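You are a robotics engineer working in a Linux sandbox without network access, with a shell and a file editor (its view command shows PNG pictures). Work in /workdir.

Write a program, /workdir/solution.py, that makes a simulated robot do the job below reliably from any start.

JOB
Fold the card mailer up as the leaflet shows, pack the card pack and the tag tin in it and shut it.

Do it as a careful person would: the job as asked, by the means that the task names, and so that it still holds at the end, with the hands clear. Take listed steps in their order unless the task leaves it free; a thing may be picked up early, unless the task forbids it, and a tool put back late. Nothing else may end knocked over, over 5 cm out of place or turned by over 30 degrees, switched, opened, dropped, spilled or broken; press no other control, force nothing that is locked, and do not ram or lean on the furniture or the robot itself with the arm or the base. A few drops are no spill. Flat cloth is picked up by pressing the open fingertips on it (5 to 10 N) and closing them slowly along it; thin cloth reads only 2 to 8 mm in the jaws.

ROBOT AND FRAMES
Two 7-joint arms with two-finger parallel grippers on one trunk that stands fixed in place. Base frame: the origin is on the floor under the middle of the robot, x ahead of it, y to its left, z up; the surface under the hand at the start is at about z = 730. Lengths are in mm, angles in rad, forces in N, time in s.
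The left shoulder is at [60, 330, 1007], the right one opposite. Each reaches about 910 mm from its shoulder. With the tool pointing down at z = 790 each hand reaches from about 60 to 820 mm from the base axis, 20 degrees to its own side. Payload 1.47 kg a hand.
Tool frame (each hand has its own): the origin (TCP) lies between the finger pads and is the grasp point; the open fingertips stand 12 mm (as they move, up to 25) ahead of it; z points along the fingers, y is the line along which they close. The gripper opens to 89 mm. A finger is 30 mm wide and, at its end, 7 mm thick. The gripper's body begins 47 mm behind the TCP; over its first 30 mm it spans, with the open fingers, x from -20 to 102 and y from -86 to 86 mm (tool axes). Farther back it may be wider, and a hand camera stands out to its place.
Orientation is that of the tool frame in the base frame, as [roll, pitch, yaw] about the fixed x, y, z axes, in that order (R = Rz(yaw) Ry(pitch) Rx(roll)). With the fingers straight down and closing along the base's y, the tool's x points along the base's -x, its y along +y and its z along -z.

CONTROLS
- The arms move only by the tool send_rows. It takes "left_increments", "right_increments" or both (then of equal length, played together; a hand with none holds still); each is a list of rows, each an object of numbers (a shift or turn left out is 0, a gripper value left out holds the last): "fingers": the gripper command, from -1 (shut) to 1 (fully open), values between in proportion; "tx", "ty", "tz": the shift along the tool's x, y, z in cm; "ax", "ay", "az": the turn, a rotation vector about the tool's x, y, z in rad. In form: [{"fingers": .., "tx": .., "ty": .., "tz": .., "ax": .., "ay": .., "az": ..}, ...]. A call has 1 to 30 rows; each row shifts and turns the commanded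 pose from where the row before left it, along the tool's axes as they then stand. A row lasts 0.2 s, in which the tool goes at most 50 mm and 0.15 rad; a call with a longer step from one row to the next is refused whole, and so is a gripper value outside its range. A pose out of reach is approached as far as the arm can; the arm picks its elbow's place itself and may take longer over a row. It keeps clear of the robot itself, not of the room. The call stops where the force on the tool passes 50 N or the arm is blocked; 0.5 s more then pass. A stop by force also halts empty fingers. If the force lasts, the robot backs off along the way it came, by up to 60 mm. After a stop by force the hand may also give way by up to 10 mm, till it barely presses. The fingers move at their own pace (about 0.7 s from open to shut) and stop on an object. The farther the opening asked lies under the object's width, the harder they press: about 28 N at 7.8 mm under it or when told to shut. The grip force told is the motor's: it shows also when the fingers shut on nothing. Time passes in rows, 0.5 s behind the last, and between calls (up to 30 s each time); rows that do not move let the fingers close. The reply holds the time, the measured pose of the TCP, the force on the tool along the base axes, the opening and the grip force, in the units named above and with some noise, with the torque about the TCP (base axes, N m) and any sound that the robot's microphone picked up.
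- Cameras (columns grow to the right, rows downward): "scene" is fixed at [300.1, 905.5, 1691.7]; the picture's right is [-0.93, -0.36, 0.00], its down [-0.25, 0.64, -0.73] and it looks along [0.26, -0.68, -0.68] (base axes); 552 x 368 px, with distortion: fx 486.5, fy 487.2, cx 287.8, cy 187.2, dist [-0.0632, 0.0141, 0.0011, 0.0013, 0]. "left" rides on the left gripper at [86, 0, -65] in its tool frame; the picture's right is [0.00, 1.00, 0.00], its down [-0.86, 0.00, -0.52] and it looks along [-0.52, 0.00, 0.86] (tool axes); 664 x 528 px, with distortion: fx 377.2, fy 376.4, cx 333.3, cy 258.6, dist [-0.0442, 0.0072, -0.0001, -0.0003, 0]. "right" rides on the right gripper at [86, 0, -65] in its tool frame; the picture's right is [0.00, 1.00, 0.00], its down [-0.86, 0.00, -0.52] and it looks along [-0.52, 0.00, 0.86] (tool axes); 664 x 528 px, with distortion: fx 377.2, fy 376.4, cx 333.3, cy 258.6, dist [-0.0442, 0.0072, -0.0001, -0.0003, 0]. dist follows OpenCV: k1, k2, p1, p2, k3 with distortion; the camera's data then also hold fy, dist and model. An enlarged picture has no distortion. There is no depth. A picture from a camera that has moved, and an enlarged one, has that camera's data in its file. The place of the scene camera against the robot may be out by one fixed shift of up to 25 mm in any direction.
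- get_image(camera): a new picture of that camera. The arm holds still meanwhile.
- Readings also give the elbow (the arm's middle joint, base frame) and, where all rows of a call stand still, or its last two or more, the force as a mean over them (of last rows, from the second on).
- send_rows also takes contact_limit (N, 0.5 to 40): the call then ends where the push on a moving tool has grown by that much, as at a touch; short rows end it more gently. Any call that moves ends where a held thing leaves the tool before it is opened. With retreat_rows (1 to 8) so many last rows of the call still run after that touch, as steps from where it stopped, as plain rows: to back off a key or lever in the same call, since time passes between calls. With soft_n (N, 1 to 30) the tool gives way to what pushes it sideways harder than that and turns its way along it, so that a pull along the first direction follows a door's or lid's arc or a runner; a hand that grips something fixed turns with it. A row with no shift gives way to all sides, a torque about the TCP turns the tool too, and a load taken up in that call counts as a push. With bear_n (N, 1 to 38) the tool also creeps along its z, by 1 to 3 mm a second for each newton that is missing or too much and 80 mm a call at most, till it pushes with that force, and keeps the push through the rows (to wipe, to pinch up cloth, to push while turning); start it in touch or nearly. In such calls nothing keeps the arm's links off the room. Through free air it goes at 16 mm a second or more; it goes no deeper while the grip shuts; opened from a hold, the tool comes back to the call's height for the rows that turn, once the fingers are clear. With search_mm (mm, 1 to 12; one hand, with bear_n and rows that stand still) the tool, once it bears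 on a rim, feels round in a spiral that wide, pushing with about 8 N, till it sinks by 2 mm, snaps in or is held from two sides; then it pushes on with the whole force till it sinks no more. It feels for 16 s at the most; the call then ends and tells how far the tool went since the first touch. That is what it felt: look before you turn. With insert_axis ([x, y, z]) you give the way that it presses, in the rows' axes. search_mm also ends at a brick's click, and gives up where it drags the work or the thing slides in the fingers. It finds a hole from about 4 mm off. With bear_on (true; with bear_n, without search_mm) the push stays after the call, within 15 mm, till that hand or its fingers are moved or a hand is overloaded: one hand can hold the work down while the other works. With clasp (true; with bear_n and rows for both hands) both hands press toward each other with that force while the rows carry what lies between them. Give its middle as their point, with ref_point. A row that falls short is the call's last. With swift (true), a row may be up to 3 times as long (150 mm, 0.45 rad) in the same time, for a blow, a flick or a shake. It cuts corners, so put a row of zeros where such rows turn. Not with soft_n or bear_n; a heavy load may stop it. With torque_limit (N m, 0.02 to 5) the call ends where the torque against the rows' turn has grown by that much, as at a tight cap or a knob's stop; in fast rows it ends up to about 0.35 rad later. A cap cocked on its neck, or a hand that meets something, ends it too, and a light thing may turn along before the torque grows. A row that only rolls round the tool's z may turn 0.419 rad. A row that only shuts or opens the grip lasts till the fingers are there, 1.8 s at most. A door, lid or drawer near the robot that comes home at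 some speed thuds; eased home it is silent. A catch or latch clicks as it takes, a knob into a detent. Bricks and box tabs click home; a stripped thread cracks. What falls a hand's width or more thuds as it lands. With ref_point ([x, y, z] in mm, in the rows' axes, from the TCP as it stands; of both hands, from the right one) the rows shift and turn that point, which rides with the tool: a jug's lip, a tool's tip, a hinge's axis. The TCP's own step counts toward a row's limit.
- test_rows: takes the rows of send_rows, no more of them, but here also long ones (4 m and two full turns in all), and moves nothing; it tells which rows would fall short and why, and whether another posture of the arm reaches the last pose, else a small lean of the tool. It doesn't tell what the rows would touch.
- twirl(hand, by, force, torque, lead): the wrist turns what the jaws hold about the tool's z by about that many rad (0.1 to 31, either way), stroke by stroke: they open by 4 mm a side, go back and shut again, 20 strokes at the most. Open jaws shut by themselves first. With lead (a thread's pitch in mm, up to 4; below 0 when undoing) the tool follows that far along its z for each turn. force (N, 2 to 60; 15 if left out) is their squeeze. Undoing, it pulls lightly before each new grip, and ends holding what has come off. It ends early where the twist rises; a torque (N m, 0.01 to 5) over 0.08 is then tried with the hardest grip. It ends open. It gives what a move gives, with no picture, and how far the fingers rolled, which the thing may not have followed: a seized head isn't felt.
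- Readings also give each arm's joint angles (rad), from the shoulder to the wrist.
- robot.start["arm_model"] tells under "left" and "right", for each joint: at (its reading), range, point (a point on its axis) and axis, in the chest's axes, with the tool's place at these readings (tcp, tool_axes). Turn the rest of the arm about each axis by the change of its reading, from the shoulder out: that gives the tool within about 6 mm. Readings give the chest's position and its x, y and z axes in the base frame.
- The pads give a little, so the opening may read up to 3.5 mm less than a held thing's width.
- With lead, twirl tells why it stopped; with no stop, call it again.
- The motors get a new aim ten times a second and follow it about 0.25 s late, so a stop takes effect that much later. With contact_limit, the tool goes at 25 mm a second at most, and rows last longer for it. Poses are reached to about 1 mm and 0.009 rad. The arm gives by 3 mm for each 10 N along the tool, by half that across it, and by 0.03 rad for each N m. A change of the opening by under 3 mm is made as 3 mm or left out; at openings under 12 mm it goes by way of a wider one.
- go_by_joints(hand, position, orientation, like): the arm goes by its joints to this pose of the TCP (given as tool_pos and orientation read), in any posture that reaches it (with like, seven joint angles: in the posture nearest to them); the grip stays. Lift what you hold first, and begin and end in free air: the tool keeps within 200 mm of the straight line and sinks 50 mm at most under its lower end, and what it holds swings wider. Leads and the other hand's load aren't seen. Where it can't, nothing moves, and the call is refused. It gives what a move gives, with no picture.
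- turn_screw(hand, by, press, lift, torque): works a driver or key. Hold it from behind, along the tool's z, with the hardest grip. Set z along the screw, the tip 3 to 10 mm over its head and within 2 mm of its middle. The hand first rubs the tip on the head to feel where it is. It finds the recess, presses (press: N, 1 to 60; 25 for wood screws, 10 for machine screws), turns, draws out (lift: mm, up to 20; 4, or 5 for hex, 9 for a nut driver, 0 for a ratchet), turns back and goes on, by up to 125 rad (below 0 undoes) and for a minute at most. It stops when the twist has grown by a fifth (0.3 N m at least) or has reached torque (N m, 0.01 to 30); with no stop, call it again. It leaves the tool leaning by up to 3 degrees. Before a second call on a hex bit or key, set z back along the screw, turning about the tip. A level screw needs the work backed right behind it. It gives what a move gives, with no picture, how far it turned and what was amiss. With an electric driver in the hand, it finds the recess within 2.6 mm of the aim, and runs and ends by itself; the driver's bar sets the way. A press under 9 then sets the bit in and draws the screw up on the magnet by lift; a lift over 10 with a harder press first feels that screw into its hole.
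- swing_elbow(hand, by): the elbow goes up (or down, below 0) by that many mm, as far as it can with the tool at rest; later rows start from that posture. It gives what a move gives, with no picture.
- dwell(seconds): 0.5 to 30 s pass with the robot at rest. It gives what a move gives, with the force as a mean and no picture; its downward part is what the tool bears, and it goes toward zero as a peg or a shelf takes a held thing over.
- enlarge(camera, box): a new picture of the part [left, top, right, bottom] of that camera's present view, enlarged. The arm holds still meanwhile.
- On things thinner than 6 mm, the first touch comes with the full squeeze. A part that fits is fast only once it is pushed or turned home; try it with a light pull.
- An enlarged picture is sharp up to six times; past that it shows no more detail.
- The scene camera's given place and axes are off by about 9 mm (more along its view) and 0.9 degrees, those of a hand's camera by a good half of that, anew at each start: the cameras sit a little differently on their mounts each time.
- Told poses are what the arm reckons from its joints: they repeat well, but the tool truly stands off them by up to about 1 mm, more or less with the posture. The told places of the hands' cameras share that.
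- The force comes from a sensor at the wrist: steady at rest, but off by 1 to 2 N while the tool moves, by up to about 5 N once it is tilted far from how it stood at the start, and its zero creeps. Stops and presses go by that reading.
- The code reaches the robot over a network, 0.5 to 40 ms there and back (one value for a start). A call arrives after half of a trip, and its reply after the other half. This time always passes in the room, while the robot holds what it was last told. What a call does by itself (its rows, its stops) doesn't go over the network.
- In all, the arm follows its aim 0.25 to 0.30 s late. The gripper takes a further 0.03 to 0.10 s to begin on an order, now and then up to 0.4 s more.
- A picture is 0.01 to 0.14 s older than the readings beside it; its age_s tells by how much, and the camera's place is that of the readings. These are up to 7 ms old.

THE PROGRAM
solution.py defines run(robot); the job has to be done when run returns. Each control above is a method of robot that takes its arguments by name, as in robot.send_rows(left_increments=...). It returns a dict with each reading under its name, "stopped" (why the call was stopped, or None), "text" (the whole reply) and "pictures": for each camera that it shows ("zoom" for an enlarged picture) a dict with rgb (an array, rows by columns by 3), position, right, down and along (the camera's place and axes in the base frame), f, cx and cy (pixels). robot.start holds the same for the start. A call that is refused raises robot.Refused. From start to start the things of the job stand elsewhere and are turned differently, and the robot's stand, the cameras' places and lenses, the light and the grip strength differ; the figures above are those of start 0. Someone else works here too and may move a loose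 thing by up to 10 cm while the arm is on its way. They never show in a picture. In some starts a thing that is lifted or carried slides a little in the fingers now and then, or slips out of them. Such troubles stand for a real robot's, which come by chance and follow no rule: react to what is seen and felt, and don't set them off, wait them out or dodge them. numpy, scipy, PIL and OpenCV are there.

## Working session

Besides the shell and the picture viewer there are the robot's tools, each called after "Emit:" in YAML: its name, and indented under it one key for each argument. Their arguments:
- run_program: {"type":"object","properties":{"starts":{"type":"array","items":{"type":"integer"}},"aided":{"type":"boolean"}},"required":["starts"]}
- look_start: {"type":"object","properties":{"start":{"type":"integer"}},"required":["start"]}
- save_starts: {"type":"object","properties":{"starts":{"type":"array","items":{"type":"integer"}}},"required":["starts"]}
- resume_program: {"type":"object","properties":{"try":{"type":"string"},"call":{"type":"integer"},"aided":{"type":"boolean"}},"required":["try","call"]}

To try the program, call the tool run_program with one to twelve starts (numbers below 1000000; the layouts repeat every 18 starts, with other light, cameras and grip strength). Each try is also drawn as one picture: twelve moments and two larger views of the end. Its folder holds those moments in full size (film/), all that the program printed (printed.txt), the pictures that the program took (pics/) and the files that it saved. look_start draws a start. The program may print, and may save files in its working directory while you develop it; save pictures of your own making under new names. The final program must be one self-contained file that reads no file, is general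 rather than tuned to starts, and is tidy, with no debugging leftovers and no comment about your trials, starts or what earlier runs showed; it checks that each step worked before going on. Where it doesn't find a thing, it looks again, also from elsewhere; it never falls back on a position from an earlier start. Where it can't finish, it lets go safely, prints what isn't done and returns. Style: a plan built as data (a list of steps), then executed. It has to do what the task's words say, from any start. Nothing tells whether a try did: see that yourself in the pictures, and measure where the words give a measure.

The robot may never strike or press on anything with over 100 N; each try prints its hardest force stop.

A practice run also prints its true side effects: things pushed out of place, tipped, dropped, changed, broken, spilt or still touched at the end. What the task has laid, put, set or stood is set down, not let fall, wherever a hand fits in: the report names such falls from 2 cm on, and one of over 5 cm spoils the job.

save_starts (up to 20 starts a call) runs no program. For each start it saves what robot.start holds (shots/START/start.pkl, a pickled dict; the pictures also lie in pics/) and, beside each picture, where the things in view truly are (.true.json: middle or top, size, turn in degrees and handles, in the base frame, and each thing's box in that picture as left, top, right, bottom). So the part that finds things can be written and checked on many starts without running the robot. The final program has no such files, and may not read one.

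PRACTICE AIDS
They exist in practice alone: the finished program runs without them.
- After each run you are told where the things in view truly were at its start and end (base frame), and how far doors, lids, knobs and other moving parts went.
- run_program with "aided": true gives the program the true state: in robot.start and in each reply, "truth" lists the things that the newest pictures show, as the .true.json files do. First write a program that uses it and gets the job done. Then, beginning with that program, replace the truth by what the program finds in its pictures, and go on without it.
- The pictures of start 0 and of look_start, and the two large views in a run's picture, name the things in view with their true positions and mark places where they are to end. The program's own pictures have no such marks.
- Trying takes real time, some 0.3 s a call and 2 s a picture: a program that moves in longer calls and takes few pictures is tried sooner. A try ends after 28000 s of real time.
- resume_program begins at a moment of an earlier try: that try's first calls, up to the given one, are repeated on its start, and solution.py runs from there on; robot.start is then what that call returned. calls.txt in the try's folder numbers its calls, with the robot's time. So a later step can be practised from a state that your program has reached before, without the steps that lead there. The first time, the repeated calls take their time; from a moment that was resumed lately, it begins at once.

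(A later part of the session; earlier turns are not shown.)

```bash
cd /workdir; ls; ls dev; wc -l dev/*.py solution.py; cat dev/mk dev/ex dev/lg dev/r
```

```text
__pycache__
dev
pics
runs
shots
solution.py
start0
a5.py
arm.py
core.py
ex
eyes.py
job.py
lg
lib0.py
lib1.py
lk.py
loc.py
mk
model.py
old
r
real.py
sim.py
t5.py
t7.py
vis.py
vt.py
    17 dev/a5.py
     1 dev/arm.py
   347 dev/core.py
   339 dev/eyes.py
   684 dev/job.py
   102 dev/lib0.py
    47 dev/lib1.py
    20 dev/lk.py
    20 dev/loc.py
    38 dev/model.py
    66 dev/real.py
   181 dev/sim.py
    48 dev/t5.py
    17 dev/t7.py
    12 dev/vis.py
    14 dev/vt.py
  1370 solution.py
  3323 total
#!/bin/bash
# mk            : full program with logging;  mk final : without;  mk RUN N K : resume after look N of RUN at plan step K
cd /workdir/dev
if [ "$1" = final ]; then cat core.py eyes.py job.py > ../solution.py
else cat core.py eyes.py job.py real.py > ../solution.py
if [ -n "$1" ]; then python3 - "$@" >> ../solution.py <<'P'
import pickle,sys,numpy as np
run,n,k=sys.argv[1],int(sys.argv[2]),sys.argv[3]
L=[l for l in pickle.load(open(f'/workdir/runs/{run}/looks.pkl','rb')) if l['n']==n][0]
fl=lambda t:tuple(map(float,t))
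print('RESUME =',[dict(n=n,mounts={h:fl(m) for h,m in L['mounts'].items()},edge=float(L['edge']),got=(fl(L['got'][0]),{a:float(b) for a,b in L['got'][1].items()}),places={a:fl(b) for a,b in L['places'].items()})])
print(f'''def run(robot):
    job = resume(robot, None, {n})
    try:
        for step in PLAN[{k if ':' in k else k+':'}]: carry_out(job, step)
    except Unfinished as x: print('UNFINISHED', step.text, x)''')
P
fi; fi; python3 -m py_compile ../solution.py
#!/bin/bash
# ex RUN LOOK CALL  < body : experiment from a moment; the body sees job, arms, by
cd /workdir; dev/mk $1 $2 0; python3 - $3 "$(cat)" <<'P'
import sys,textwrap
s=open('/workdir/solution.py').read(); i=s.rindex('def run(robot):'); n=s[i:].split('None, ')[1].split(')')[0]
s=s[:i]+f'''def body(self, arms, by):
{textwrap.indent(sys.argv[2],"    ")}
Job.body = body
def run(robot):
    job = resume(robot, None, {n}); _n[0] = {sys.argv[1]}
    try: job.body(job.arms, job.by)
    except Unfinished as x: print('UNFINISHED', x)
'''
open('/workdir/solution.py','w').write(s)
P
python3 -m py_compile solution.py
#!/bin/bash
# lg RUN from to
awk -v a=$2 -v b=$3 '($1>=a && $1<=b) || ($1=="LOOK" && $2>=a && $2<=b)' /workdir/runs/$1*/log.txt | sed -E 's/ +/ /g; s/-0([, ])/0\1/g; s/ d=0,0,0//; s/ [lr]w(2\.[5-9]|3\.[0-3])//' | cut -c1-150 | grep -vE '^[0-9]+ [a-z_]+:[0-9]+ [gs][lr]+( d=-?[01],-?[01],-?[01])? *$'
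#!/bin/bash
PYTHONPATH=/workdir/dev:$PYTHONPATH PYTHONDONTWRITEBYTECODE=1 python3 "$@"
```

```bash
cd /workdir; cat dev/job.py
```

```text
HALF_X, HALF_Y, WALL, LID = 103.2, 61.5, 63.0, 120.0


def panel(out, deg):
    """Direction and inner normal of a panel that lay along out and is folded up by deg."""
    return out * cos(deg) + Z * sin(deg), Z * cos(deg) - out * sin(deg)


def lid_panel(deg):
    """Direction and outer normal of a panel that leans forward from upright by deg."""
    return Z * cos(deg) - Y * sin(deg), Z * sin(deg) + Y * cos(deg)


def roller(s, out, ahead):
    """Directions of the fingers and the camera of a hand that leans out over side s and points ahead."""
    down = -s * X * sin(out) - Z * cos(out)
    return down * cos(ahead) + Y * sin(ahead), Y * cos(ahead) - down * sin(ahead)


def pressing(hand, point):
    """Shut fingers set down on a point; far from the shoulder they lean, to reach it."""
    lean = np.interp(np.linalg.norm(point[:2] - (60, -330 * SIDE[hand])), (560, 700), (0, 20))
    return Frame(*point[:2], 0).push_pose((0, 0, point[2] - TABLE_Z - 1.5), X * sin(lean) - Z * cos(lean), X, -Z, centred=True)


class Job:
    """What is known of the mailer and the things, and the moves that fold and pack it.

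    Every action begins and ends with the hands in free air. s is 1 on the right side and -1 on the left."""

    def __init__(self, robot):
        self.arms = Arms(robot)
        self.mounts = {h: np.zeros(6) for h in HANDS}
        self.box = self.edge = None
        self.folds = dict.fromkeys(NAMES[1:], 0.0)
        self.places = {}

    def by(self, pose, x=0.0, y=0.0, z=0.0):
        return shifted(pose, self.box.axes @ vec(x, y, z))

    def locked_sides(self):
        return [side for side in HANDS if self.folds[side + " outer"] > 80]

    # Looking

    def picture(self, hand):
        return View(hand, self.arms.call("get_image", camera=hand)["pictures"][hand], self.mounts[hand])

    def over_blank(self, hand):
        """A pose from which the hand's camera looks back over the flat blank."""
        x, y = self.box.origin[:2]
        return vec(x + 10, np.clip(y, -40, 80) - SIDE[hand] * 150, 1060), tool_axes(0.25 * X - Z, X), 0.0

    def before_mailer(self, hand, back=120, apart=150, height=315):
        """A pose from which the hand's camera looks ahead at the mailer."""
        x, y = self.box.origin[:2]
        position = vec(max(x - back, 300), np.clip(y, -10, 60) - SIDE[hand] * apart, TABLE_Z + height)
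        return position, tool_axes(-Z, -X), 0.0

    def survey(self):
        """Finds the blank and the table's edge, and learns how the cameras sit on the hands."""
        arms = self.arms
        for x, apart, z in ((330, 170, 1100), (400, 210, 1160), (300, 140, 1180)):
            for hand in sorted(HANDS, key=lambda h: abs(arms.aim[h][0][1])):
                arms.jump(hand, (vec(x, -SIDE[hand] * apart, z), tool_axes(-Z, -X), OPEN))
            views = [self.picture(h) for h in HANDS]
            self.box = best_place(views, Frame(500, 30, 0), {}, -np.inf, 220, 180, 16)
            for hand in HANDS:
                arms.jump(hand, self.over_blank(hand))
            views += [self.picture(h) for h in HANDS]
            box = best_place(views, self.box, {}, -np.inf, 24, 10, 6)
            self.box, _, seen = fit_mailer(views, box, {}, [], find_table_edge(views), self.mounts, (22, 14, 8, 5, 3, 2))
            if share(seen) > 0.7:
                self.edge = find_table_edge(views)
                self.note_things(views)
                return
        raise Unfinished("the flat blank cannot be found")

    def note_things(self, views):
        for thing in (PACK, TIN):
            place = find_thing(views, thing, TABLE_Z + THING_HEIGHT + 1)
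            if place:
                self.places[thing] = place

    def see(self, changed=()):
        """Finds the mailer and its folds from where the hands are. The changed folds may stand anyhow."""
        loose = [n for n in NAMES if n.split()[-1] in ("front", "back", "wing", "ear")]
        if self.locked_sides():
            loose = ["lid", "tuck", "left wing", "right wing"] if self.folds["lid"] < 80 else []
        views = [self.picture(h) for h in HANDS]
        box, folds, seen = locate(views, self.box, self.folds, loose, changed, self.edge)
        if share(seen) < 0.55:
            return False
        self.box, self.folds = box, folds
        if self.locked_sides():
            self.folds.update(front=90.0, back=90.0)
        self.mind_mailer()
        self.note_things(views)
        return True

    def mind_mailer(self, changed=()):
        """Tells the arms where the card stands. A changed fold may stand anywhere up to square."""
        rests = [self.folds] + [{**self.folds, name: deg} for name in changed for deg in (45, 90)]
        points = [np.einsum("nij,nj->ni", rots[EDGE_PANEL], EDGE_POINT) + shifts[EDGE_PANEL]
                  for rots, shifts in (fold(self.box, folds) for folds in rests)]
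        self.arms.obstacles = np.vstack(points)[::2]

    def look(self, changed=()):
        self.mind_mailer(changed)
        for viewpoint in ((120, 150, 315), (60, 200, 350), (150, 130, 400)):
            try:
                for hand in HANDS:
                    self.arms.retire(hand, self.before_mailer(hand, *viewpoint))
            except Stopped:
                self.draw_back()
                continue
            if self.see(changed):
                return
        raise Unfinished("the mailer cannot be made out")

    # Sliding the blank to the table's edge, where a finger gets under it

    def free_lane(self, left, right):
        """The y for the mailer, near the robot's middle, that leaves this much room to the things on either side."""
        ys = [place.origin[1] for place in self.places.values()]
        low = max([y + right for y in ys if y < self.box.origin[1]], default=-np.inf)
        high = min([y - left for y in ys if y > self.box.origin[1]], default=np.inf)
        return np.clip(np.clip(25, low, high) if low < high else (low + high) / 2, -30, 120)

    def edge_place(self):
        return Frame(self.edge + 80, self.free_lane(240, 305), -90)

    def at_edge(self):
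        off = np.abs(self.box.origin - self.edge_place().origin)
        return off[0] < 6 and off[1] < 15 and abs(wrap(self.box.yaw + 90)) < 3

    def drag(self, goal):
        """One stroke: both hands bear on the blank and slide it toward the goal. It follows them half the way."""
        arms, now, follows = self.arms, self.box, 0.5
        shift, spin = (goal.origin - now.origin) / follows, wrap(goal.yaw - now.yaw) / follows
        part = min(1.0, 150 / (np.linalg.norm(shift) + 2.6 * abs(spin) + 1))
        way = [Frame(*(now.origin + t * shift)[:2], now.yaw + t * spin) for t in np.linspace(0, part, 7)]
        pairs = [((-135, 0), (135, 0)), ((-95, -40), (30, 170)), ((95, -40), (-30, 170)), ((0, -50), (0, 200))]
        if self.folds["back"] > 8:
            pairs = [((-215, -20), (215, -20))]
        pair = max(([vec(*p, CARD) for p in pair] for pair in pairs), key=lambda p: abs(way[3].axes[1] @ unit(p[1] - p[0])))
        spots = dict(zip(HANDS, sorted(pair, key=lambda p: -way[3].world(p)[1])))
        poses = {h: [pressing(h, f.world(spots[h])) for f in way] for h in HANDS}
        hover = 200 if self.folds["back"] > 8 else 110
        arms.both({h: [shifted(poses[h][0], z * Z) for z in (hover, 14)] for h in HANDS})
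        arms.both({h: poses[h][:1] for h in HANDS}, step=4)
        arms.move({h: poses[h][:1] * 2 + poses[h] for h in HANDS}, step=10, bear_n=14)
        self.box = Frame(*(now.origin + follows * part * shift)[:2], now.yaw + follows * part * spin)
        arms.lift_off(HANDS, hover * Z)
        arms.both({h: [self.over_blank(h)] for h in HANDS})

    def bring_to_edge(self):
        for _ in range(24):
            if self.at_edge():
                return
            for hand in HANDS:
                if self.arms.aim[hand][1][0, 0] < 0:
                    self.arms.jump(hand, self.over_blank(hand))
            self.drag(self.edge_place())
            if not self.see():
                self.look()
        raise Stopped("the blank does not come to the table's edge")

    # The front and back walls

    def fingertip(self, x, y, lean=0.0):
        """The left hand's shut fingers on the flat card, leaning toward the robot by lean."""
        return self.box.push_pose((x, y, CARD), Y * sin(lean) - Z * cos(lean), X, -Z)

    def under_wing(self, deg):
        """The right hand's lower pad under the tip of the right wing, the lid raised by deg."""
        along, normal = panel(Y, deg)
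        dip, pitch = np.interp(deg, (10, 60), (38, 0)), np.interp(deg, (15, 80), (0, 25))
        fingers = (-X * cos(pitch) - along * sin(pitch)) * cos(dip) - normal * sin(dip)
        opening = np.interp(deg, (10, 45, 62), (OPEN, 30, 0))
        point = vec(146, HALF_Y, CARD / 2) + 137 * along - normal * np.interp(deg, (45, 62), (CARD / 2, 0.5))
        return self.box.pad_pose(point, fingers, X * sin(pitch) - along * cos(pitch), opening, -normal, 26)

    def lift_back(self):
        """Tips the blank over the table's edge, gets a finger under the lid and swings the back wall up by it."""
        self.bring_to_edge()
        arms, by = self.arms, self.by
        tip, hold, under = self.fingertip(-30, -114), self.fingertip(0, -40, 35), self.under_wing(10)
        arms.jump("left", by(tip, z=60))
        arms.jump("right", by(under, x=45, z=70))
        arms.both({"left": [by(tip, z=8)], "right": [by(under, x=45)]})
        arms.go("left", by(tip, z=-7), step=4)
        arms.go("right", under, step=20)
        arms.go("left", by(tip, z=4), step=4)
        arms.go("left", by(tip, z=25), by(hold, z=25))
        arms.press("left", hold, 32)
        arms.go("right", *[self.under_wing(a) for a in [*sweep(10, 132, 8), *sweep(132, 60, 8)]])
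        last = opened(self.under_wing(60), 50)
        arms.go("right", last, by(last, x=70), by(last, 80, -80, 60))
        arms.go("left", by(hold, z=120))

    def on_front(self, deg, x):
        """The right hand's outer pad behind the front wall, which is raised by deg; and the point touched."""
        along, normal = panel(-Y, deg)
        tilt = np.interp(deg, (0, 20, 50, 75, 110, 160), (35, 42, 44, 40, 22, 15))
        fingers = Y * sin(tilt) - Z * cos(tilt)
        face = vec(x, -HALF_Y, CARD / 2) - normal * CARD / 2
        if deg + tilt < 90:
            tip = face + WALL * along + 17 * fingers
        else:
            tip = face + np.interp(deg, (70, 130), (50, 61)) * along
        return self.box.pad_pose(tip, fingers, -X, np.interp(deg, (0, 25), (60, 26)), -Y - Z), tip

    def lift_front(self):
        """Swings the overhanging front wall up, then slides the blank by that wall to where both arms work well."""
        if abs(self.box.origin[0] - self.edge - 80) > 12 or abs(wrap(self.box.yaw + 90)) > 6:
            self.bring_to_edge()
        arms, by, along = self.arms, self.by, panel(-Y, 48)[0]
        hold, start = self.fingertip(-10, 16, -6), self.on_front(-7, 35)[0]

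        def pinch(opening):
            return self.box.pose(vec(35, -HALF_Y, CARD / 2) + 40 * along, -along, -X, opening)

        arms.jump("left", by(hold, 0, -30, 110))
        arms.press("left", hold, 32)
        arms.jump("right", by(start, 50, -25, 68))
        arms.go("right", by(start, 0, -24, 40), by(start, 0, -12, 0), start)
        arms.go("right", *[self.on_front(a, 35)[0] for a in [*sweep(-7, 14, 3), *sweep(18, 75, 5), *sweep(75, 50, 10)]])
        arms.go("right", pinch(14), pinch(0), pinch(0))
        arms.go("left", by(hold, z=20), by(hold, -120, -20, 140))
        self.box = Frame(max(420, self.edge + 70), self.free_lane(300, 275), -90)
        arms.go("right", pinch(0), step=20)
        arms.go("right", pinch(30), backed(pinch(30), 50), by(backed(pinch(30), 50), z=80))

    def hold_side(self, hand):
        """Pins the blank by the flat inner wall on this hand's side."""
        s = SIDE[hand]
        hold = self.box.pose((s * 203, 0, CARD), -s * X * sin(40) - Z * cos(40), -s * X, 86, (-12, 0, -0.7))
        self.arms.jump(hand, self.by(hold, z=90))
        self.arms.press(hand, hold, 37)

    def rise(self, hand, mm=120):
        self.arms.go(hand, shifted(self.arms.aim[hand], mm * Z))

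    def press_over(self, t, point):
        """Presses the back (t = 1) or front wall, touched at point, far over, so that it springs back to upright."""
        arms, start = self.arms, self.arms.aim["right"]
        touch = start[1].T @ (self.box.world(point) - start[0])
        for _ in range(16):
            position, axes, _ = arms.measured("right")
            _, y, z = self.box.local(position + axes @ touch)
            left = z - CARD - (HALF_Y - t * y) * np.tan(np.radians(12))
            _, sideways, down = arms.force("right") @ self.box.axes
            if left < 0.7 or down > 30:
                break
            give = np.clip(0.8 * (t * sideways - 0.3 * down) - 2.5, -3, 3)
            if arms.move({"right": [self.by(arms.aim["right"], y=t * give, z=-min(7 if down < 12 else 3, left + 1.5))]}, step=4):
                break
        arms.go("right", start, step=12)

    def behind_wing(self, y, z):
        """The right hand's shut fingers, nearly level, ready to push the right wing forward."""
        return self.box.pose((122, y, z), -X * cos(20) - Z * sin(20), Z)

    def on_back(self, deg):
        """The right hand's shut fingers behind the back wall, which is raised by deg; and the point touched."""
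        along, normal = panel(Y, deg)
        off = np.interp(deg, (55, 90, 130), (17, 36, 50))
        pitch = np.interp(deg, (55, 90, 120), (30, 48, 70))
        fingers = (-X * cos(pitch) - along * sin(pitch)) * cos(off) + normal * sin(off)
        foot = vec(np.interp(deg, (55, 120), (84, 76)), HALF_Y, CARD / 2)
        point = foot + np.interp(deg, (55, 110), (56, 67)) * along - normal * CARD / 2
        return self.box.push_pose(point, fingers, along * cos(pitch) - X * sin(pitch), normal), point

    def crease_back(self):
        """Pushes the lid upright by its wing, slides down to the back wall and presses that far over."""
        arms, by = self.arms, self.by
        start = self.behind_wing(HALF_Y + 28 + 105 / np.tan(np.radians(self.folds["back"])), 105)
        upright, last = self.on_back(88)[0], self.on_back(80)[0]
        self.hold_side("left")
        arms.jump("right", by(start, 90, -40, 50))
        arms.go("right", by(start, 60), start, self.behind_wing(80, 110), by(upright, 30, 2, 40))
        arms.go("right", *[self.on_back(a)[0] for a in sweep(88, 134, 8)])
        self.press_over(1, self.on_back(134)[1])
        arms.go("right", *[self.on_back(a)[0] for a in sweep(134, 80, 8)], by(last, 100, 0, 30), by(last, 130, -160, 80))
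        self.rise("left")

    def crease_front(self):
        arms, by = self.arms, self.by
        start, last = self.on_front(28, -35)[0], self.on_front(72, -35)[0]
        self.hold_side("left")
        arms.jump("right", by(start, 40, -30, 80))
        arms.go("right", by(start, 0, -24, 20), by(start, 0, -14, 0), *[self.on_front(a, -35)[0] for a in sweep(28, 134, 8)])
< truncated lines 296-398 >
...sweep(14, 90, 8)])

    def raise_curled_side(self, hand):
        """Takes a side that has sprung open between the fingers and swings it up."""
        arms, s = self.arms, SIDE[hand]

        def astride(deg):
            point = vec(s * (HALF_X + 2), -12, 0) + 50 * panel(s * X, deg)[0]
            return self.box.pad_pose(point, *roller(s, 34, 25), OPEN, s * X)

        way = [astride(a) for a in sweep(max(18, self.folds[hand + " outer"] - 20), 88, 8)]
        arms.go(OTHER[hand], self.by(arms.aim[OTHER[hand]], z=-3))
        arms.jump(hand, backed(way[0], 110))
        arms.go(hand, *way, step=20)

    def on_inner(self, s, deg):
        """One finger on an inner wall rolled over by deg, the other behind the outer wall."""
        along, normal = Z * cos(deg) - s * X * sin(deg), -s * X * cos(deg) - Z * sin(deg)
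        top, lean = min(deg, 90), np.interp(deg, (70, 90, 120), (34, 22, 0))
        hinge = vec(s * HALF_X, -12, CARD / 2 + WALL) + 6.4 * (Z * cos(top) - s * X * sin(top))
        fingers, camera = roller(s, lean, 25)
        point = hinge + np.interp(deg, (100, 140), (42, 50)) * along - normal * CARD / 2
        thick = np.interp(deg + lean, (70, 95), (8, 0.5))
        opening = max(0.0, (HALF_X + np.interp(deg, (20, 55, 75, 90), (-8, 11, 4, 1.5)) - s * point[0]) / cos(lean) - thick)
        inward = np.sign(tool_axes(fingers, camera)[:, 1] @ (-s * X))
        return self.box.pose(point, fingers, camera, opening, (np.interp(deg, (0, 60), (0, -12)), inward * (opening / 2 + thick), -1))

    def fold_side(self, hand):
        """Raises a side wall, rolls it over the ears and squeezes it until its tabs are home."""
        arms, by, s, other = self.arms, self.by, SIDE[hand], OTHER[hand]
        curled = self.folds[hand + " top"] > 20
        self.hold_front(other)
        self.set_lid(hand)
        if curled:
            self.raise_curled_side(hand)
        else:
            self.raise_side(hand)
        arms.go(hand, *[self.on_inner(s, a) for a in sweep(70 if curled else 0, 148, 4)], step=12)
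        rolled = arms.aim[hand]
        for _ in range(8):
            arms.go(hand, opened(by(rolled, s * 2, 0, -12), 32), opened(by(rolled, s * 8, 0, -9), 26), step=4)
            arms.grip(hand, 0)
            if not 12 < arms.opening(hand) < 28:
                break
        if arms.opening(hand) > 12:
            raise Stopped("the tabs do not go home")
        top = self.box.push_pose((s * 99, 0, WALL + CARD), rolled[1][:, 2] @ self.box.axes, Y, -Z)
        arms.go(hand, opened(by(rolled, s * 11, 0, -9), 26), opened(by(rolled, s * 11, 0, 4), 26), opened(by(top, z=20), 26))
        arms.grip(hand, 0)
        arms.press(hand, top, 12)
        arms.go(hand, by(top, z=20), by(top, s * 30, -60, 90))
        arms.go(other, by(arms.aim[other], z=3))
        self.let_go(other)
        self.folds.update(stands(hand + " outer")[-1])

    # Packing

    def is_packed(self, thing):
        return thing in self.places and (np.abs(self.box.local(self.places[thing].origin)[:2]) < (75, 40)).all()

    def on_thing(self, thing, place, z, opening):
        """Fingers straight down, their tips z over the table, astride a thing at place; the camera toward its x."""
        return opened(place.pose((thing.ahead, 0, z), -Z, X, thing.width), opening)

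    def search(self, thing):
        """Looks over the table from one spot after another until the thing shows."""
        for x, y in ((0, 280), (120, 330), (-60, 380), (60, 170)):
            for hand in HANDS:
                s = SIDE[hand]
                self.arms.jump(hand, (vec(self.box.origin[0] + x, -s * y, 1080), tool_axes(-Z, -X + s * Y), 0.0))
            self.note_things([self.picture(h) for h in HANDS])
            if thing in self.places:
                return
        raise Unfinished(f"the {thing.name} cannot be found")

    def grip_heading(self, hand, thing, place):
        """The hand's turn for gripping a thing: easy on the wrist and clear of the mailer."""
        def cost(heading):
            pose = self.on_thing(thing, Frame(*place.origin[:2], heading), 4, OPEN)
            return abs(heading + SIDE[hand] * 20) - 4 * min(self.arms.gap(hand, pose), 15)
        return min((wrap(place.yaw + a) for a in thing.headings), key=cost)

    def pick_up(self, thing):
        """Hovers over the thing until it is seen to lie under the hand, and grips it. Returns the hand and the place."""
        arms = self.arms
        for height in (140, 170, 120, 200, 140):
            if thing not in self.places:
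                self.search(thing)
            if self.is_packed(thing):
                raise Stopped(f"the {thing.name} is in the tray already")
            place = self.places.pop(thing)
            hand = "left" if place.origin[1] > self.box.origin[1] else "right"
            heading = self.grip_heading(hand, thing, place)
            arms.jump(hand, self.on_thing(thing, Frame(*place.origin[:2], heading), height, OPEN))
            seen = find_thing([self.picture(hand)], thing, TABLE_Z + THING_HEIGHT, place)
            if not seen:
                continue
            self.places[thing] = seen
            spin = min((wrap(seen.yaw + a - heading) for a in thing.headings), key=abs)
            if np.linalg.norm(seen.origin - place.origin) > 20 or abs(spin) > 20:
                continue
            place = Frame(*seen.origin[:2], heading + spin)
            arms.go(hand, self.on_thing(thing, place, 30, OPEN))
            if not arms.go(hand, self.on_thing(thing, place, 4, OPEN), step=5, contact_limit=6):
                arms.grip(hand, thing.width - 12)
                if self.holds(hand, thing):
                    return hand, place
                arms.grip(hand, OPEN)
            self.rise(hand)
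        raise Stopped(f"the {thing.name} cannot be gripped")

    def holds(self, hand, thing):
        return abs(self.arms.opening(hand) - thing.width) < 6

    def pack(self, thing):
        """Carries a thing low to the tray, lifts it over the wall and sets it down inside."""
        arms, grip = self.arms, thing.width - 12
        hand, start = self.pick_up(thing)
        s, arms.carrier = SIDE[hand], hand
        del self.places[thing]
        last = self.box.yaw + 90 + s * thing.swing

        def pose(x, y, z, heading):
            return self.on_thing(thing, Frame(*self.box.world((x, y, 0))[:2], heading), z, grip)

        def carry(*poses, **options):
            why = arms.move({hand: poses}, **options)
            if not self.holds(hand, thing) or "held thing left" in (why or ""):
                raise Stopped(f"the {thing.name} slipped from the fingers")
            if why and "contact_limit" not in options:
                raise Stopped(f"the {hand} hand was stopped ({why})")

        aside = pose(s * 280, self.box.local(start.origin)[1], 22, start.yaw)
        carry(self.on_thing(thing, start, 22, grip), aside, pose(s * 280, 0, 22, start.yaw), step=25)
        carry(*[pose(s * 280, 0, 22, a) for a in sweep(start.yaw, s * 120, 60)], pose(s * 190, -25, 22, s * 145))
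        over_wall = [pose(s * 190, -25, 90, s * 145), pose(*thing.spot, 90, last)]
        carry(*over_wall, step=25)
        carry(pose(*thing.spot, CARD + 1, last), step=5, contact_limit=4)
        if self.box.local(arms.aim[hand][0])[2] > 62:
            carry(*over_wall[::-1], step=25)
            raise Stopped(f"the {thing.name} caught on a wall")
        arms.grip(hand, thing.width + 7)
        arms.carrier = None
        arms.go(hand, self.by(arms.aim[hand], z=100), self.by(arms.aim[hand], s * 30, -80, 140))

    # The lid

    def on_tuck(self, deg, opening):
        """The right hand astride the tuck flap, which is folded forward by deg."""
        along = lid_panel(deg)[0]
        point = vec(62, HALF_Y, CARD / 2 + WALL + LID) + 27 * along
        return self.box.pose(point, -X * cos(30) - along * sin(30), -along, opening)

    def fold_tuck(self):
        arms, start = self.arms, self.on_tuck(0, 60)
        self.hold_front("left")
        arms.jump("right", backed(start, 90))
        arms.go("right", start)
        self.pinch("right", "the tuck flap")
        arms.go("right", *[self.on_tuck(a, 0) for a in [*sweep(0, 104, 7), *sweep(104, 55, 7)]])
        self.let_go("right")
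        self.let_go("left")

    def on_wing(self, s, deg):
        """One finger behind a wing that is folded by deg, the other ready behind the lid."""
        along, normal = s * X * cos(deg) - Y * sin(deg), -Y * cos(deg) - s * X * sin(deg)
        out = np.interp(deg, (0, 50, 85), (30, 16, 0))
        fingers = (-s * X * cos(out) - Y * sin(out)) * cos(20) - Z * sin(20)
        point = vec(s * 92.5, HALF_Y, 108) + 36 * along - normal * CARD / 2
        opening = np.interp(deg, (20, 70), (0, 46)) if deg < 90 else HALF_Y + np.interp(deg, (105, 135), (10, 2)) - point[1]
        forward = np.sign(tool_axes(fingers, Z)[:, 1] @ -Y)
        offset = (np.interp(deg, (0, 60), (0, 12)), forward * (opening / 2 + np.interp(deg, (0, 60, 90), (9, 6, 0.5))), -1)
        return self.box.pose(point, fingers, Z, opening, offset)

    def fold_wing(self, hand):
        """Sweeps a wing round against the lid, from where it springs back to square."""
        arms, by, s = self.arms, self.by, SIDE[hand]
        start, last = self.on_wing(s, -24), self.on_wing(s, 80)
        self.hold_front(OTHER[hand])
        arms.jump(hand, by(start, s * 80, -20, 10))
        arms.go(hand, by(start, s * 40, 14), by(start, 0, 14), *[self.on_wing(s, a) for a in sweep(-24, 172, 10)])
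        arms.go(hand, *[self.on_wing(s, a) for a in sweep(172, 80, 12)], by(last, s * 60), by(last, s * 80, -80, 40))
        self.let_go(OTHER[hand])

    def on_lid(self, lid, tuck):
        """The right hand astride the tuck's crease: one finger on the lid, closed by lid, one on the tuck, folded by tuck."""
        (along, normal), (flap, face) = lid_panel(lid), lid_panel(lid + tuck)
        crease = vec(np.interp(lid, (0, 40), (50, -10)), HALF_Y, CARD / 2 + WALL) + LID * along
        on_lid, on_tuck = crease - 30 * along + normal * CARD / 2, crease + 36 * flap + face * CARD / 2
        across = on_tuck - on_lid
        out = unit(np.cross(across, X))
        out = out * np.sign(out @ normal)
        lean = np.interp(lid, (0, 36), (70, 32))
        return self.box.pose((on_lid + on_tuck) / 2, -X * sin(lean) - out * cos(lean), out, np.linalg.norm(across) - 1, (-13, 0, -1))

    def tuck_in(self):
        """Leans the lid over and curls the tuck in behind the front wall, while the left hand pins the tray."""
        arms, by = self.arms, self.by
        hold = self.box.pose((-104, -5, WALL + 3), X * sin(25) - Z * cos(25), -X, 0, (-5, 0, 0))
        start = self.on_lid(-10, 35)
        arms.jump("left", by(hold, -30, -30, 70))
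        arms.bear_down("left", hold, 34)
        arms.jump("right", by(start, 100, -20, 20))
        arms.go("right", by(start, 60), start)
        arms.go("right", *[self.on_lid(a, np.interp(a, (0, 25), (35, 44))) for a in sweep(-10, 36, 8)])
        arms.go("right", *[self.on_lid(np.interp(a, (44, 117), (36, 54)), a) for a in sweep(44, 117, 9)])
        arms.go("right", *[self.on_lid(a, 117) for a in sweep(54, 68, 4)])
        arms.go("right", *[self.on_lid(68, a) for a in sweep(117, 40, 10)])
        arms.lift_off(["left"], self.box.axes @ vec(-60, 0, 40))

    def shut_lid(self):
        """Presses the lid home, once its tuck is in."""
        arms, by = self.arms, self.by
        if self.folds["lid"] < 68 or self.folds["tuck"] < 75:
            self.tuck_in()
        else:
            arms.jump("right", by(self.on_lid(68, 40), z=60))
        arms.go("right", *[self.on_lid(a, np.interp(a, (68, 90), (40, 5))) for a in sweep(68, 94, 4)])
        arms.go("right", by(arms.aim["right"], z=20), by(arms.aim["right"], z=130), step=15)
        self.folds.update(lid=90.0, tuck=90.0)

    def draw_back(self):
        """Sets down what is carried, lets go and takes the hands up and away, the one that holds the mailer last."""
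        arms = self.arms
        for hand in HANDS:
            arms.resync(hand)
        if arms.carrier and arms.opening(arms.carrier) > arms.aim[arms.carrier][2] + 6:
            pose = arms.aim[arms.carrier]
            arms.move({arms.carrier: [shifted(pose, (TABLE_Z + 25 - pose[0][2]) * Z)]}, step=5, contact_limit=4)
        arms.carrier = None
        for hand in sorted(HANDS, key=lambda h: (1 < arms.opening(h) < 6, -arms.aim[h][0][2])):
            pose = opened(arms.aim[hand], min(OPEN, arms.opening(hand) + 12))
            if pose[0][2] < TABLE_Z + 280:
                away = backed(pose, 70)
                arms.move({hand: [pose, away, shifted(away, max(0.0, TABLE_Z + 230 - away[0][2]) * Z)]}, step=25)


# A step is done when its folds rest at these angles or more and its check, if it has one, holds.
Step = namedtuple("Step", "text action arguments folds check", defaults=((), {}, None))
PLAN = [
    Step("lift the back wall", Job.lift_back, folds={"back": 46}),
    Step("lift the front wall", Job.lift_front, folds={"front": 25}),
    Step("stand the back wall up", Job.crease_back, folds={"back": 81}),
    Step("stand the front wall up", Job.crease_front, folds={"front": 74}),
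    *[Step(f"fold the {side} {wall} ear in", Job.fold_ear, (side, wall), {f"{side} {wall} ear": 65})
      for side in SIDE for wall in ("back", "front")],
    *[Step(f"raise the {side} side and roll it over the ears", Job.fold_side, (side,), {f"{side} outer": 84})
      for side in SIDE],
    *[Step(f"pack the {thing.name}", Job.pack, (thing,), check=Job.is_packed) for thing in (PACK, TIN)],
    Step("fold the tuck flap", Job.fold_tuck, folds={"tuck": 35}),
    *[Step(f"fold the {side} wing", Job.fold_wing, (side,), {f"{side} wing": 75}) for side in SIDE],
    Step("shut the lid", Job.shut_lid, folds={"lid": 80, "tuck": 75, "left wing": 60, "right wing": 60}),
]
TRIES = 4


def is_done(job, step):
    folded = all(job.folds[name] >= least for name, least in step.folds.items())
    return folded and (step.check is None or step.check(job, *step.arguments))


def carry_out(job, step):
    """Acts and looks until the step is seen to be done."""
    for _ in range(TRIES):
        if is_done(job, step):
            return
        try:
            step.action(job, *step.arguments)
        except Stopped as trouble:
            print(f"{step.text}: {trouble}")
            job.draw_back()
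        job.look(list(step.folds))
    if not is_done(job, step):
        raise Unfinished(f"it failed {TRIES} times")


def run(robot):
    job, steps = Job(robot), list(PLAN)
    try:
        job.survey()
        while steps:
            carry_out(job, steps[0])
            steps.pop(0)
        print("The mailer is folded, packed and shut.")
    except Unfinished as trouble:
        print(f"Giving up: {trouble}. Not done:", "; ".join(step.text for step in steps))
        job.draw_back()
```

```bash
cd /workdir; sed -n 294,400p dev/job.py
```

```text
        arms.jump("right", by(start, 40, -30, 80))
        arms.go("right", by(start, 0, -24, 20), by(start, 0, -14, 0), *[self.on_front(a, -35)[0] for a in sweep(28, 134, 8)])
        self.press_over(-1, self.on_front(134, -35)[1])
        arms.go("right", *[self.on_front(a, -35)[0] for a in sweep(134, 72, 8)], by(last, 0, -20, 60), by(last, 80, -20, 100))
        self.rise("left")

    # The ears and the sides

    def on_ear(self, s, t, deg, further=0.0):
        """Shut fingers behind an ear of the back (t = 1) or front wall that is folded in by deg."""
        along = s * X * cos(deg) - t * Y * sin(deg)
        normal = -s * X * sin(deg) - t * Y * cos(deg)
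        marks = (-55, 0, 45, 90, 130, 170)
        if t > 0:
            lean = np.interp(deg, marks, (48, 45, 34, 20, 28, 37))
            way = np.interp(deg, marks, (0, 10, 45, 75, 90, 90))
            camera = s * X * sin(way) + Y * cos(way)
        else:
            lean = np.interp(deg, marks, (12, 12, 12, 10, 10, 11))
            way = 90 - np.clip(deg, 0, 180)
            camera = Y * cos(np.clip(deg, 0, 90)) - s * X * sin(np.clip(deg, 0, 90))
        fingers = -(s * X * cos(way) - Y * sin(way)) * sin(lean) - Z * cos(lean)
        hinge = vec(100 * s, HALF_Y * t, np.interp(deg, (45, 90), (13, 26 if t > 0 else 15)))
        point = hinge + np.interp(deg, (90, 170), (44, 38)) * along + normal * (further - CARD / 2)
        return self.box.push_pose(point, fingers, camera, normal, centred=True)

    def fold_ear(self, hand, wall):
        """Sweeps an ear round against its wall, from where it springs back to square."""
        arms, by, s, t = self.arms, self.by, SIDE[hand], 1 if wall == "back" else -1
        start, last = self.on_ear(s, t, -55), self.on_ear(s, t, 70)
        self.hold_side(OTHER[hand])
        if t > 0:
            arms.jump(hand, by(start, s * 110, -60, 80))
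            arms.go(hand, by(start, s * 70, 20, 40), by(start, s * 5, 15, 0))
        else:
            arms.jump(hand, by(start, s * 15, -15, 85))
            arms.go(hand, by(start, 0, -8, 0))
        arms.go(hand, *[self.on_ear(s, t, a) for a in sweep(-55, 172, 14)], self.on_ear(s, t, 172, 5))
        arms.go(hand, *[self.on_ear(s, t, a) for a in sweep(172, 70, 17)], by(last, s * 35, -t * 5, 75), by(last, s * 65, -45, 110))
        self.rise(OTHER[hand])

    def hold_front(self, hand):
        """Pinches the front wall and holds it upright."""
        arms, s = self.arms, SIDE[hand]

        def on_wall(deg, opening):
            along = panel(-Y, deg)[0]
            return self.box.pose(vec(s * 48, -HALF_Y, 0) + 36 * along, -s * X * sin(32) - along * cos(32), -s * X, opening)

        over = on_wall(90 if self.locked_sides() else 80, 52)
        arms.jump(hand, backed(self.by(over, z=30), 50))
        arms.go(hand, backed(over, 45), over)
        self.pinch(hand, "the front wall")
        arms.go(hand, on_wall(90, 0), angle=0.08)

    def pinch(self, hand, what):
        self.arms.grip(hand, 0)
        if not 1 < self.arms.opening(hand) < 6:
            raise Stopped(f"{what} is not between the fingers")

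    def let_go(self, hand):
        self.arms.grip(hand, 30)
        self.arms.go(hand, backed(self.arms.aim[hand], 70))

    def on_wing_tip(self, s, lean, deg, opening):
        """A hand astride a wing that is folded forward by deg, while the lid leans forward by lean."""
        along, normal = lid_panel(lean)
        out = s * X * cos(deg) - normal * sin(deg)
        point = vec(s * 92.5, HALF_Y, CARD / 2) + 137 * along + 26 * out
        return self.box.pose(point, -out * cos(20) - along * sin(20), along, opening)

    def set_lid(self, hand):
        """Stands the lid all but upright by a wing, and bends that wing back out of the side wall's way."""
        arms, s = self.arms, SIDE[hand]
        lean, deg = self.folds["back"] - 90 + self.folds["lid"] * 0.55, self.folds[hand + " wing"]
        upright, start = 0 if self.locked_sides() else -2.5, self.on_wing_tip(s, lean, deg, 64)
        arms.jump(hand, backed(start, 90))
        arms.go(hand, start)
        self.pinch(hand, "the wing")
        arms.go(hand, *[self.on_wing_tip(s, upright, a, 0) for a in [*sweep(deg, -28, 7), -20, -12]], step=12)
        self.let_go(hand)
        arms.go(hand, self.by(arms.aim[hand], s * 30, -130))

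    def under_side(self, s, deg):
        """Shut fingers under a side wall that is raised, still unrolled, by deg."""
        along, normal = panel(s * X, deg)
        fingers, camera = roller(s, np.interp(deg, (40, 90), (48, 34)), np.interp(deg, (15, 70), (0, 25)))
        face = vec(s * HALF_X, -12, CARD / 2) - normal * CARD / 2
        back = np.sign(tool_axes(fingers, camera)[:, 1] @ (-s * X * cos(48) + Z * sin(48)))
        by_edge = self.box.pose(face + 130 * along, fingers, camera, 0, (0, back * 12.5, -24))
        by_tip = self.box.pose(face + 110 * along, fingers, camera, 0, (0, back * 9, -3))
        return shifted(by_edge, np.interp(deg, (35, 60), (0, 1)) * (by_tip[0] - by_edge[0]))

    def raise_side(self, hand):
        """Tips the tray by its held front wall, gets the fingers under the side wall and swings it up."""
        arms, by, s, other = self.arms, self.by, SIDE[hand], OTHER[hand]
        under = self.under_side(s, 14)
        arms.jump(hand, by(under, s * 45, 0, 70))
        arms.go(hand, by(under, s * 45))
        held, (reach, deg) = arms.aim[other], (HALF_X, 9) if self.locked_sides() else (234, 6.5)
        pivot, tilt = self.box.world((-s * reach, 0, 0)), turn(self.box.axes @ Y, -s * deg)
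        arms.go(other, (pivot + tilt @ (held[0] - pivot), tilt @ held[1], 0), step=10, angle=0.04)
        arms.go(hand, under, step=20)
        arms.go(other, held, by(held, z=-3), step=10, angle=0.04)
        arms.go(hand, *[self.under_side(s, a) for a in sweep(14, 90, 8)])

    def raise_curled_side(self, hand):
```

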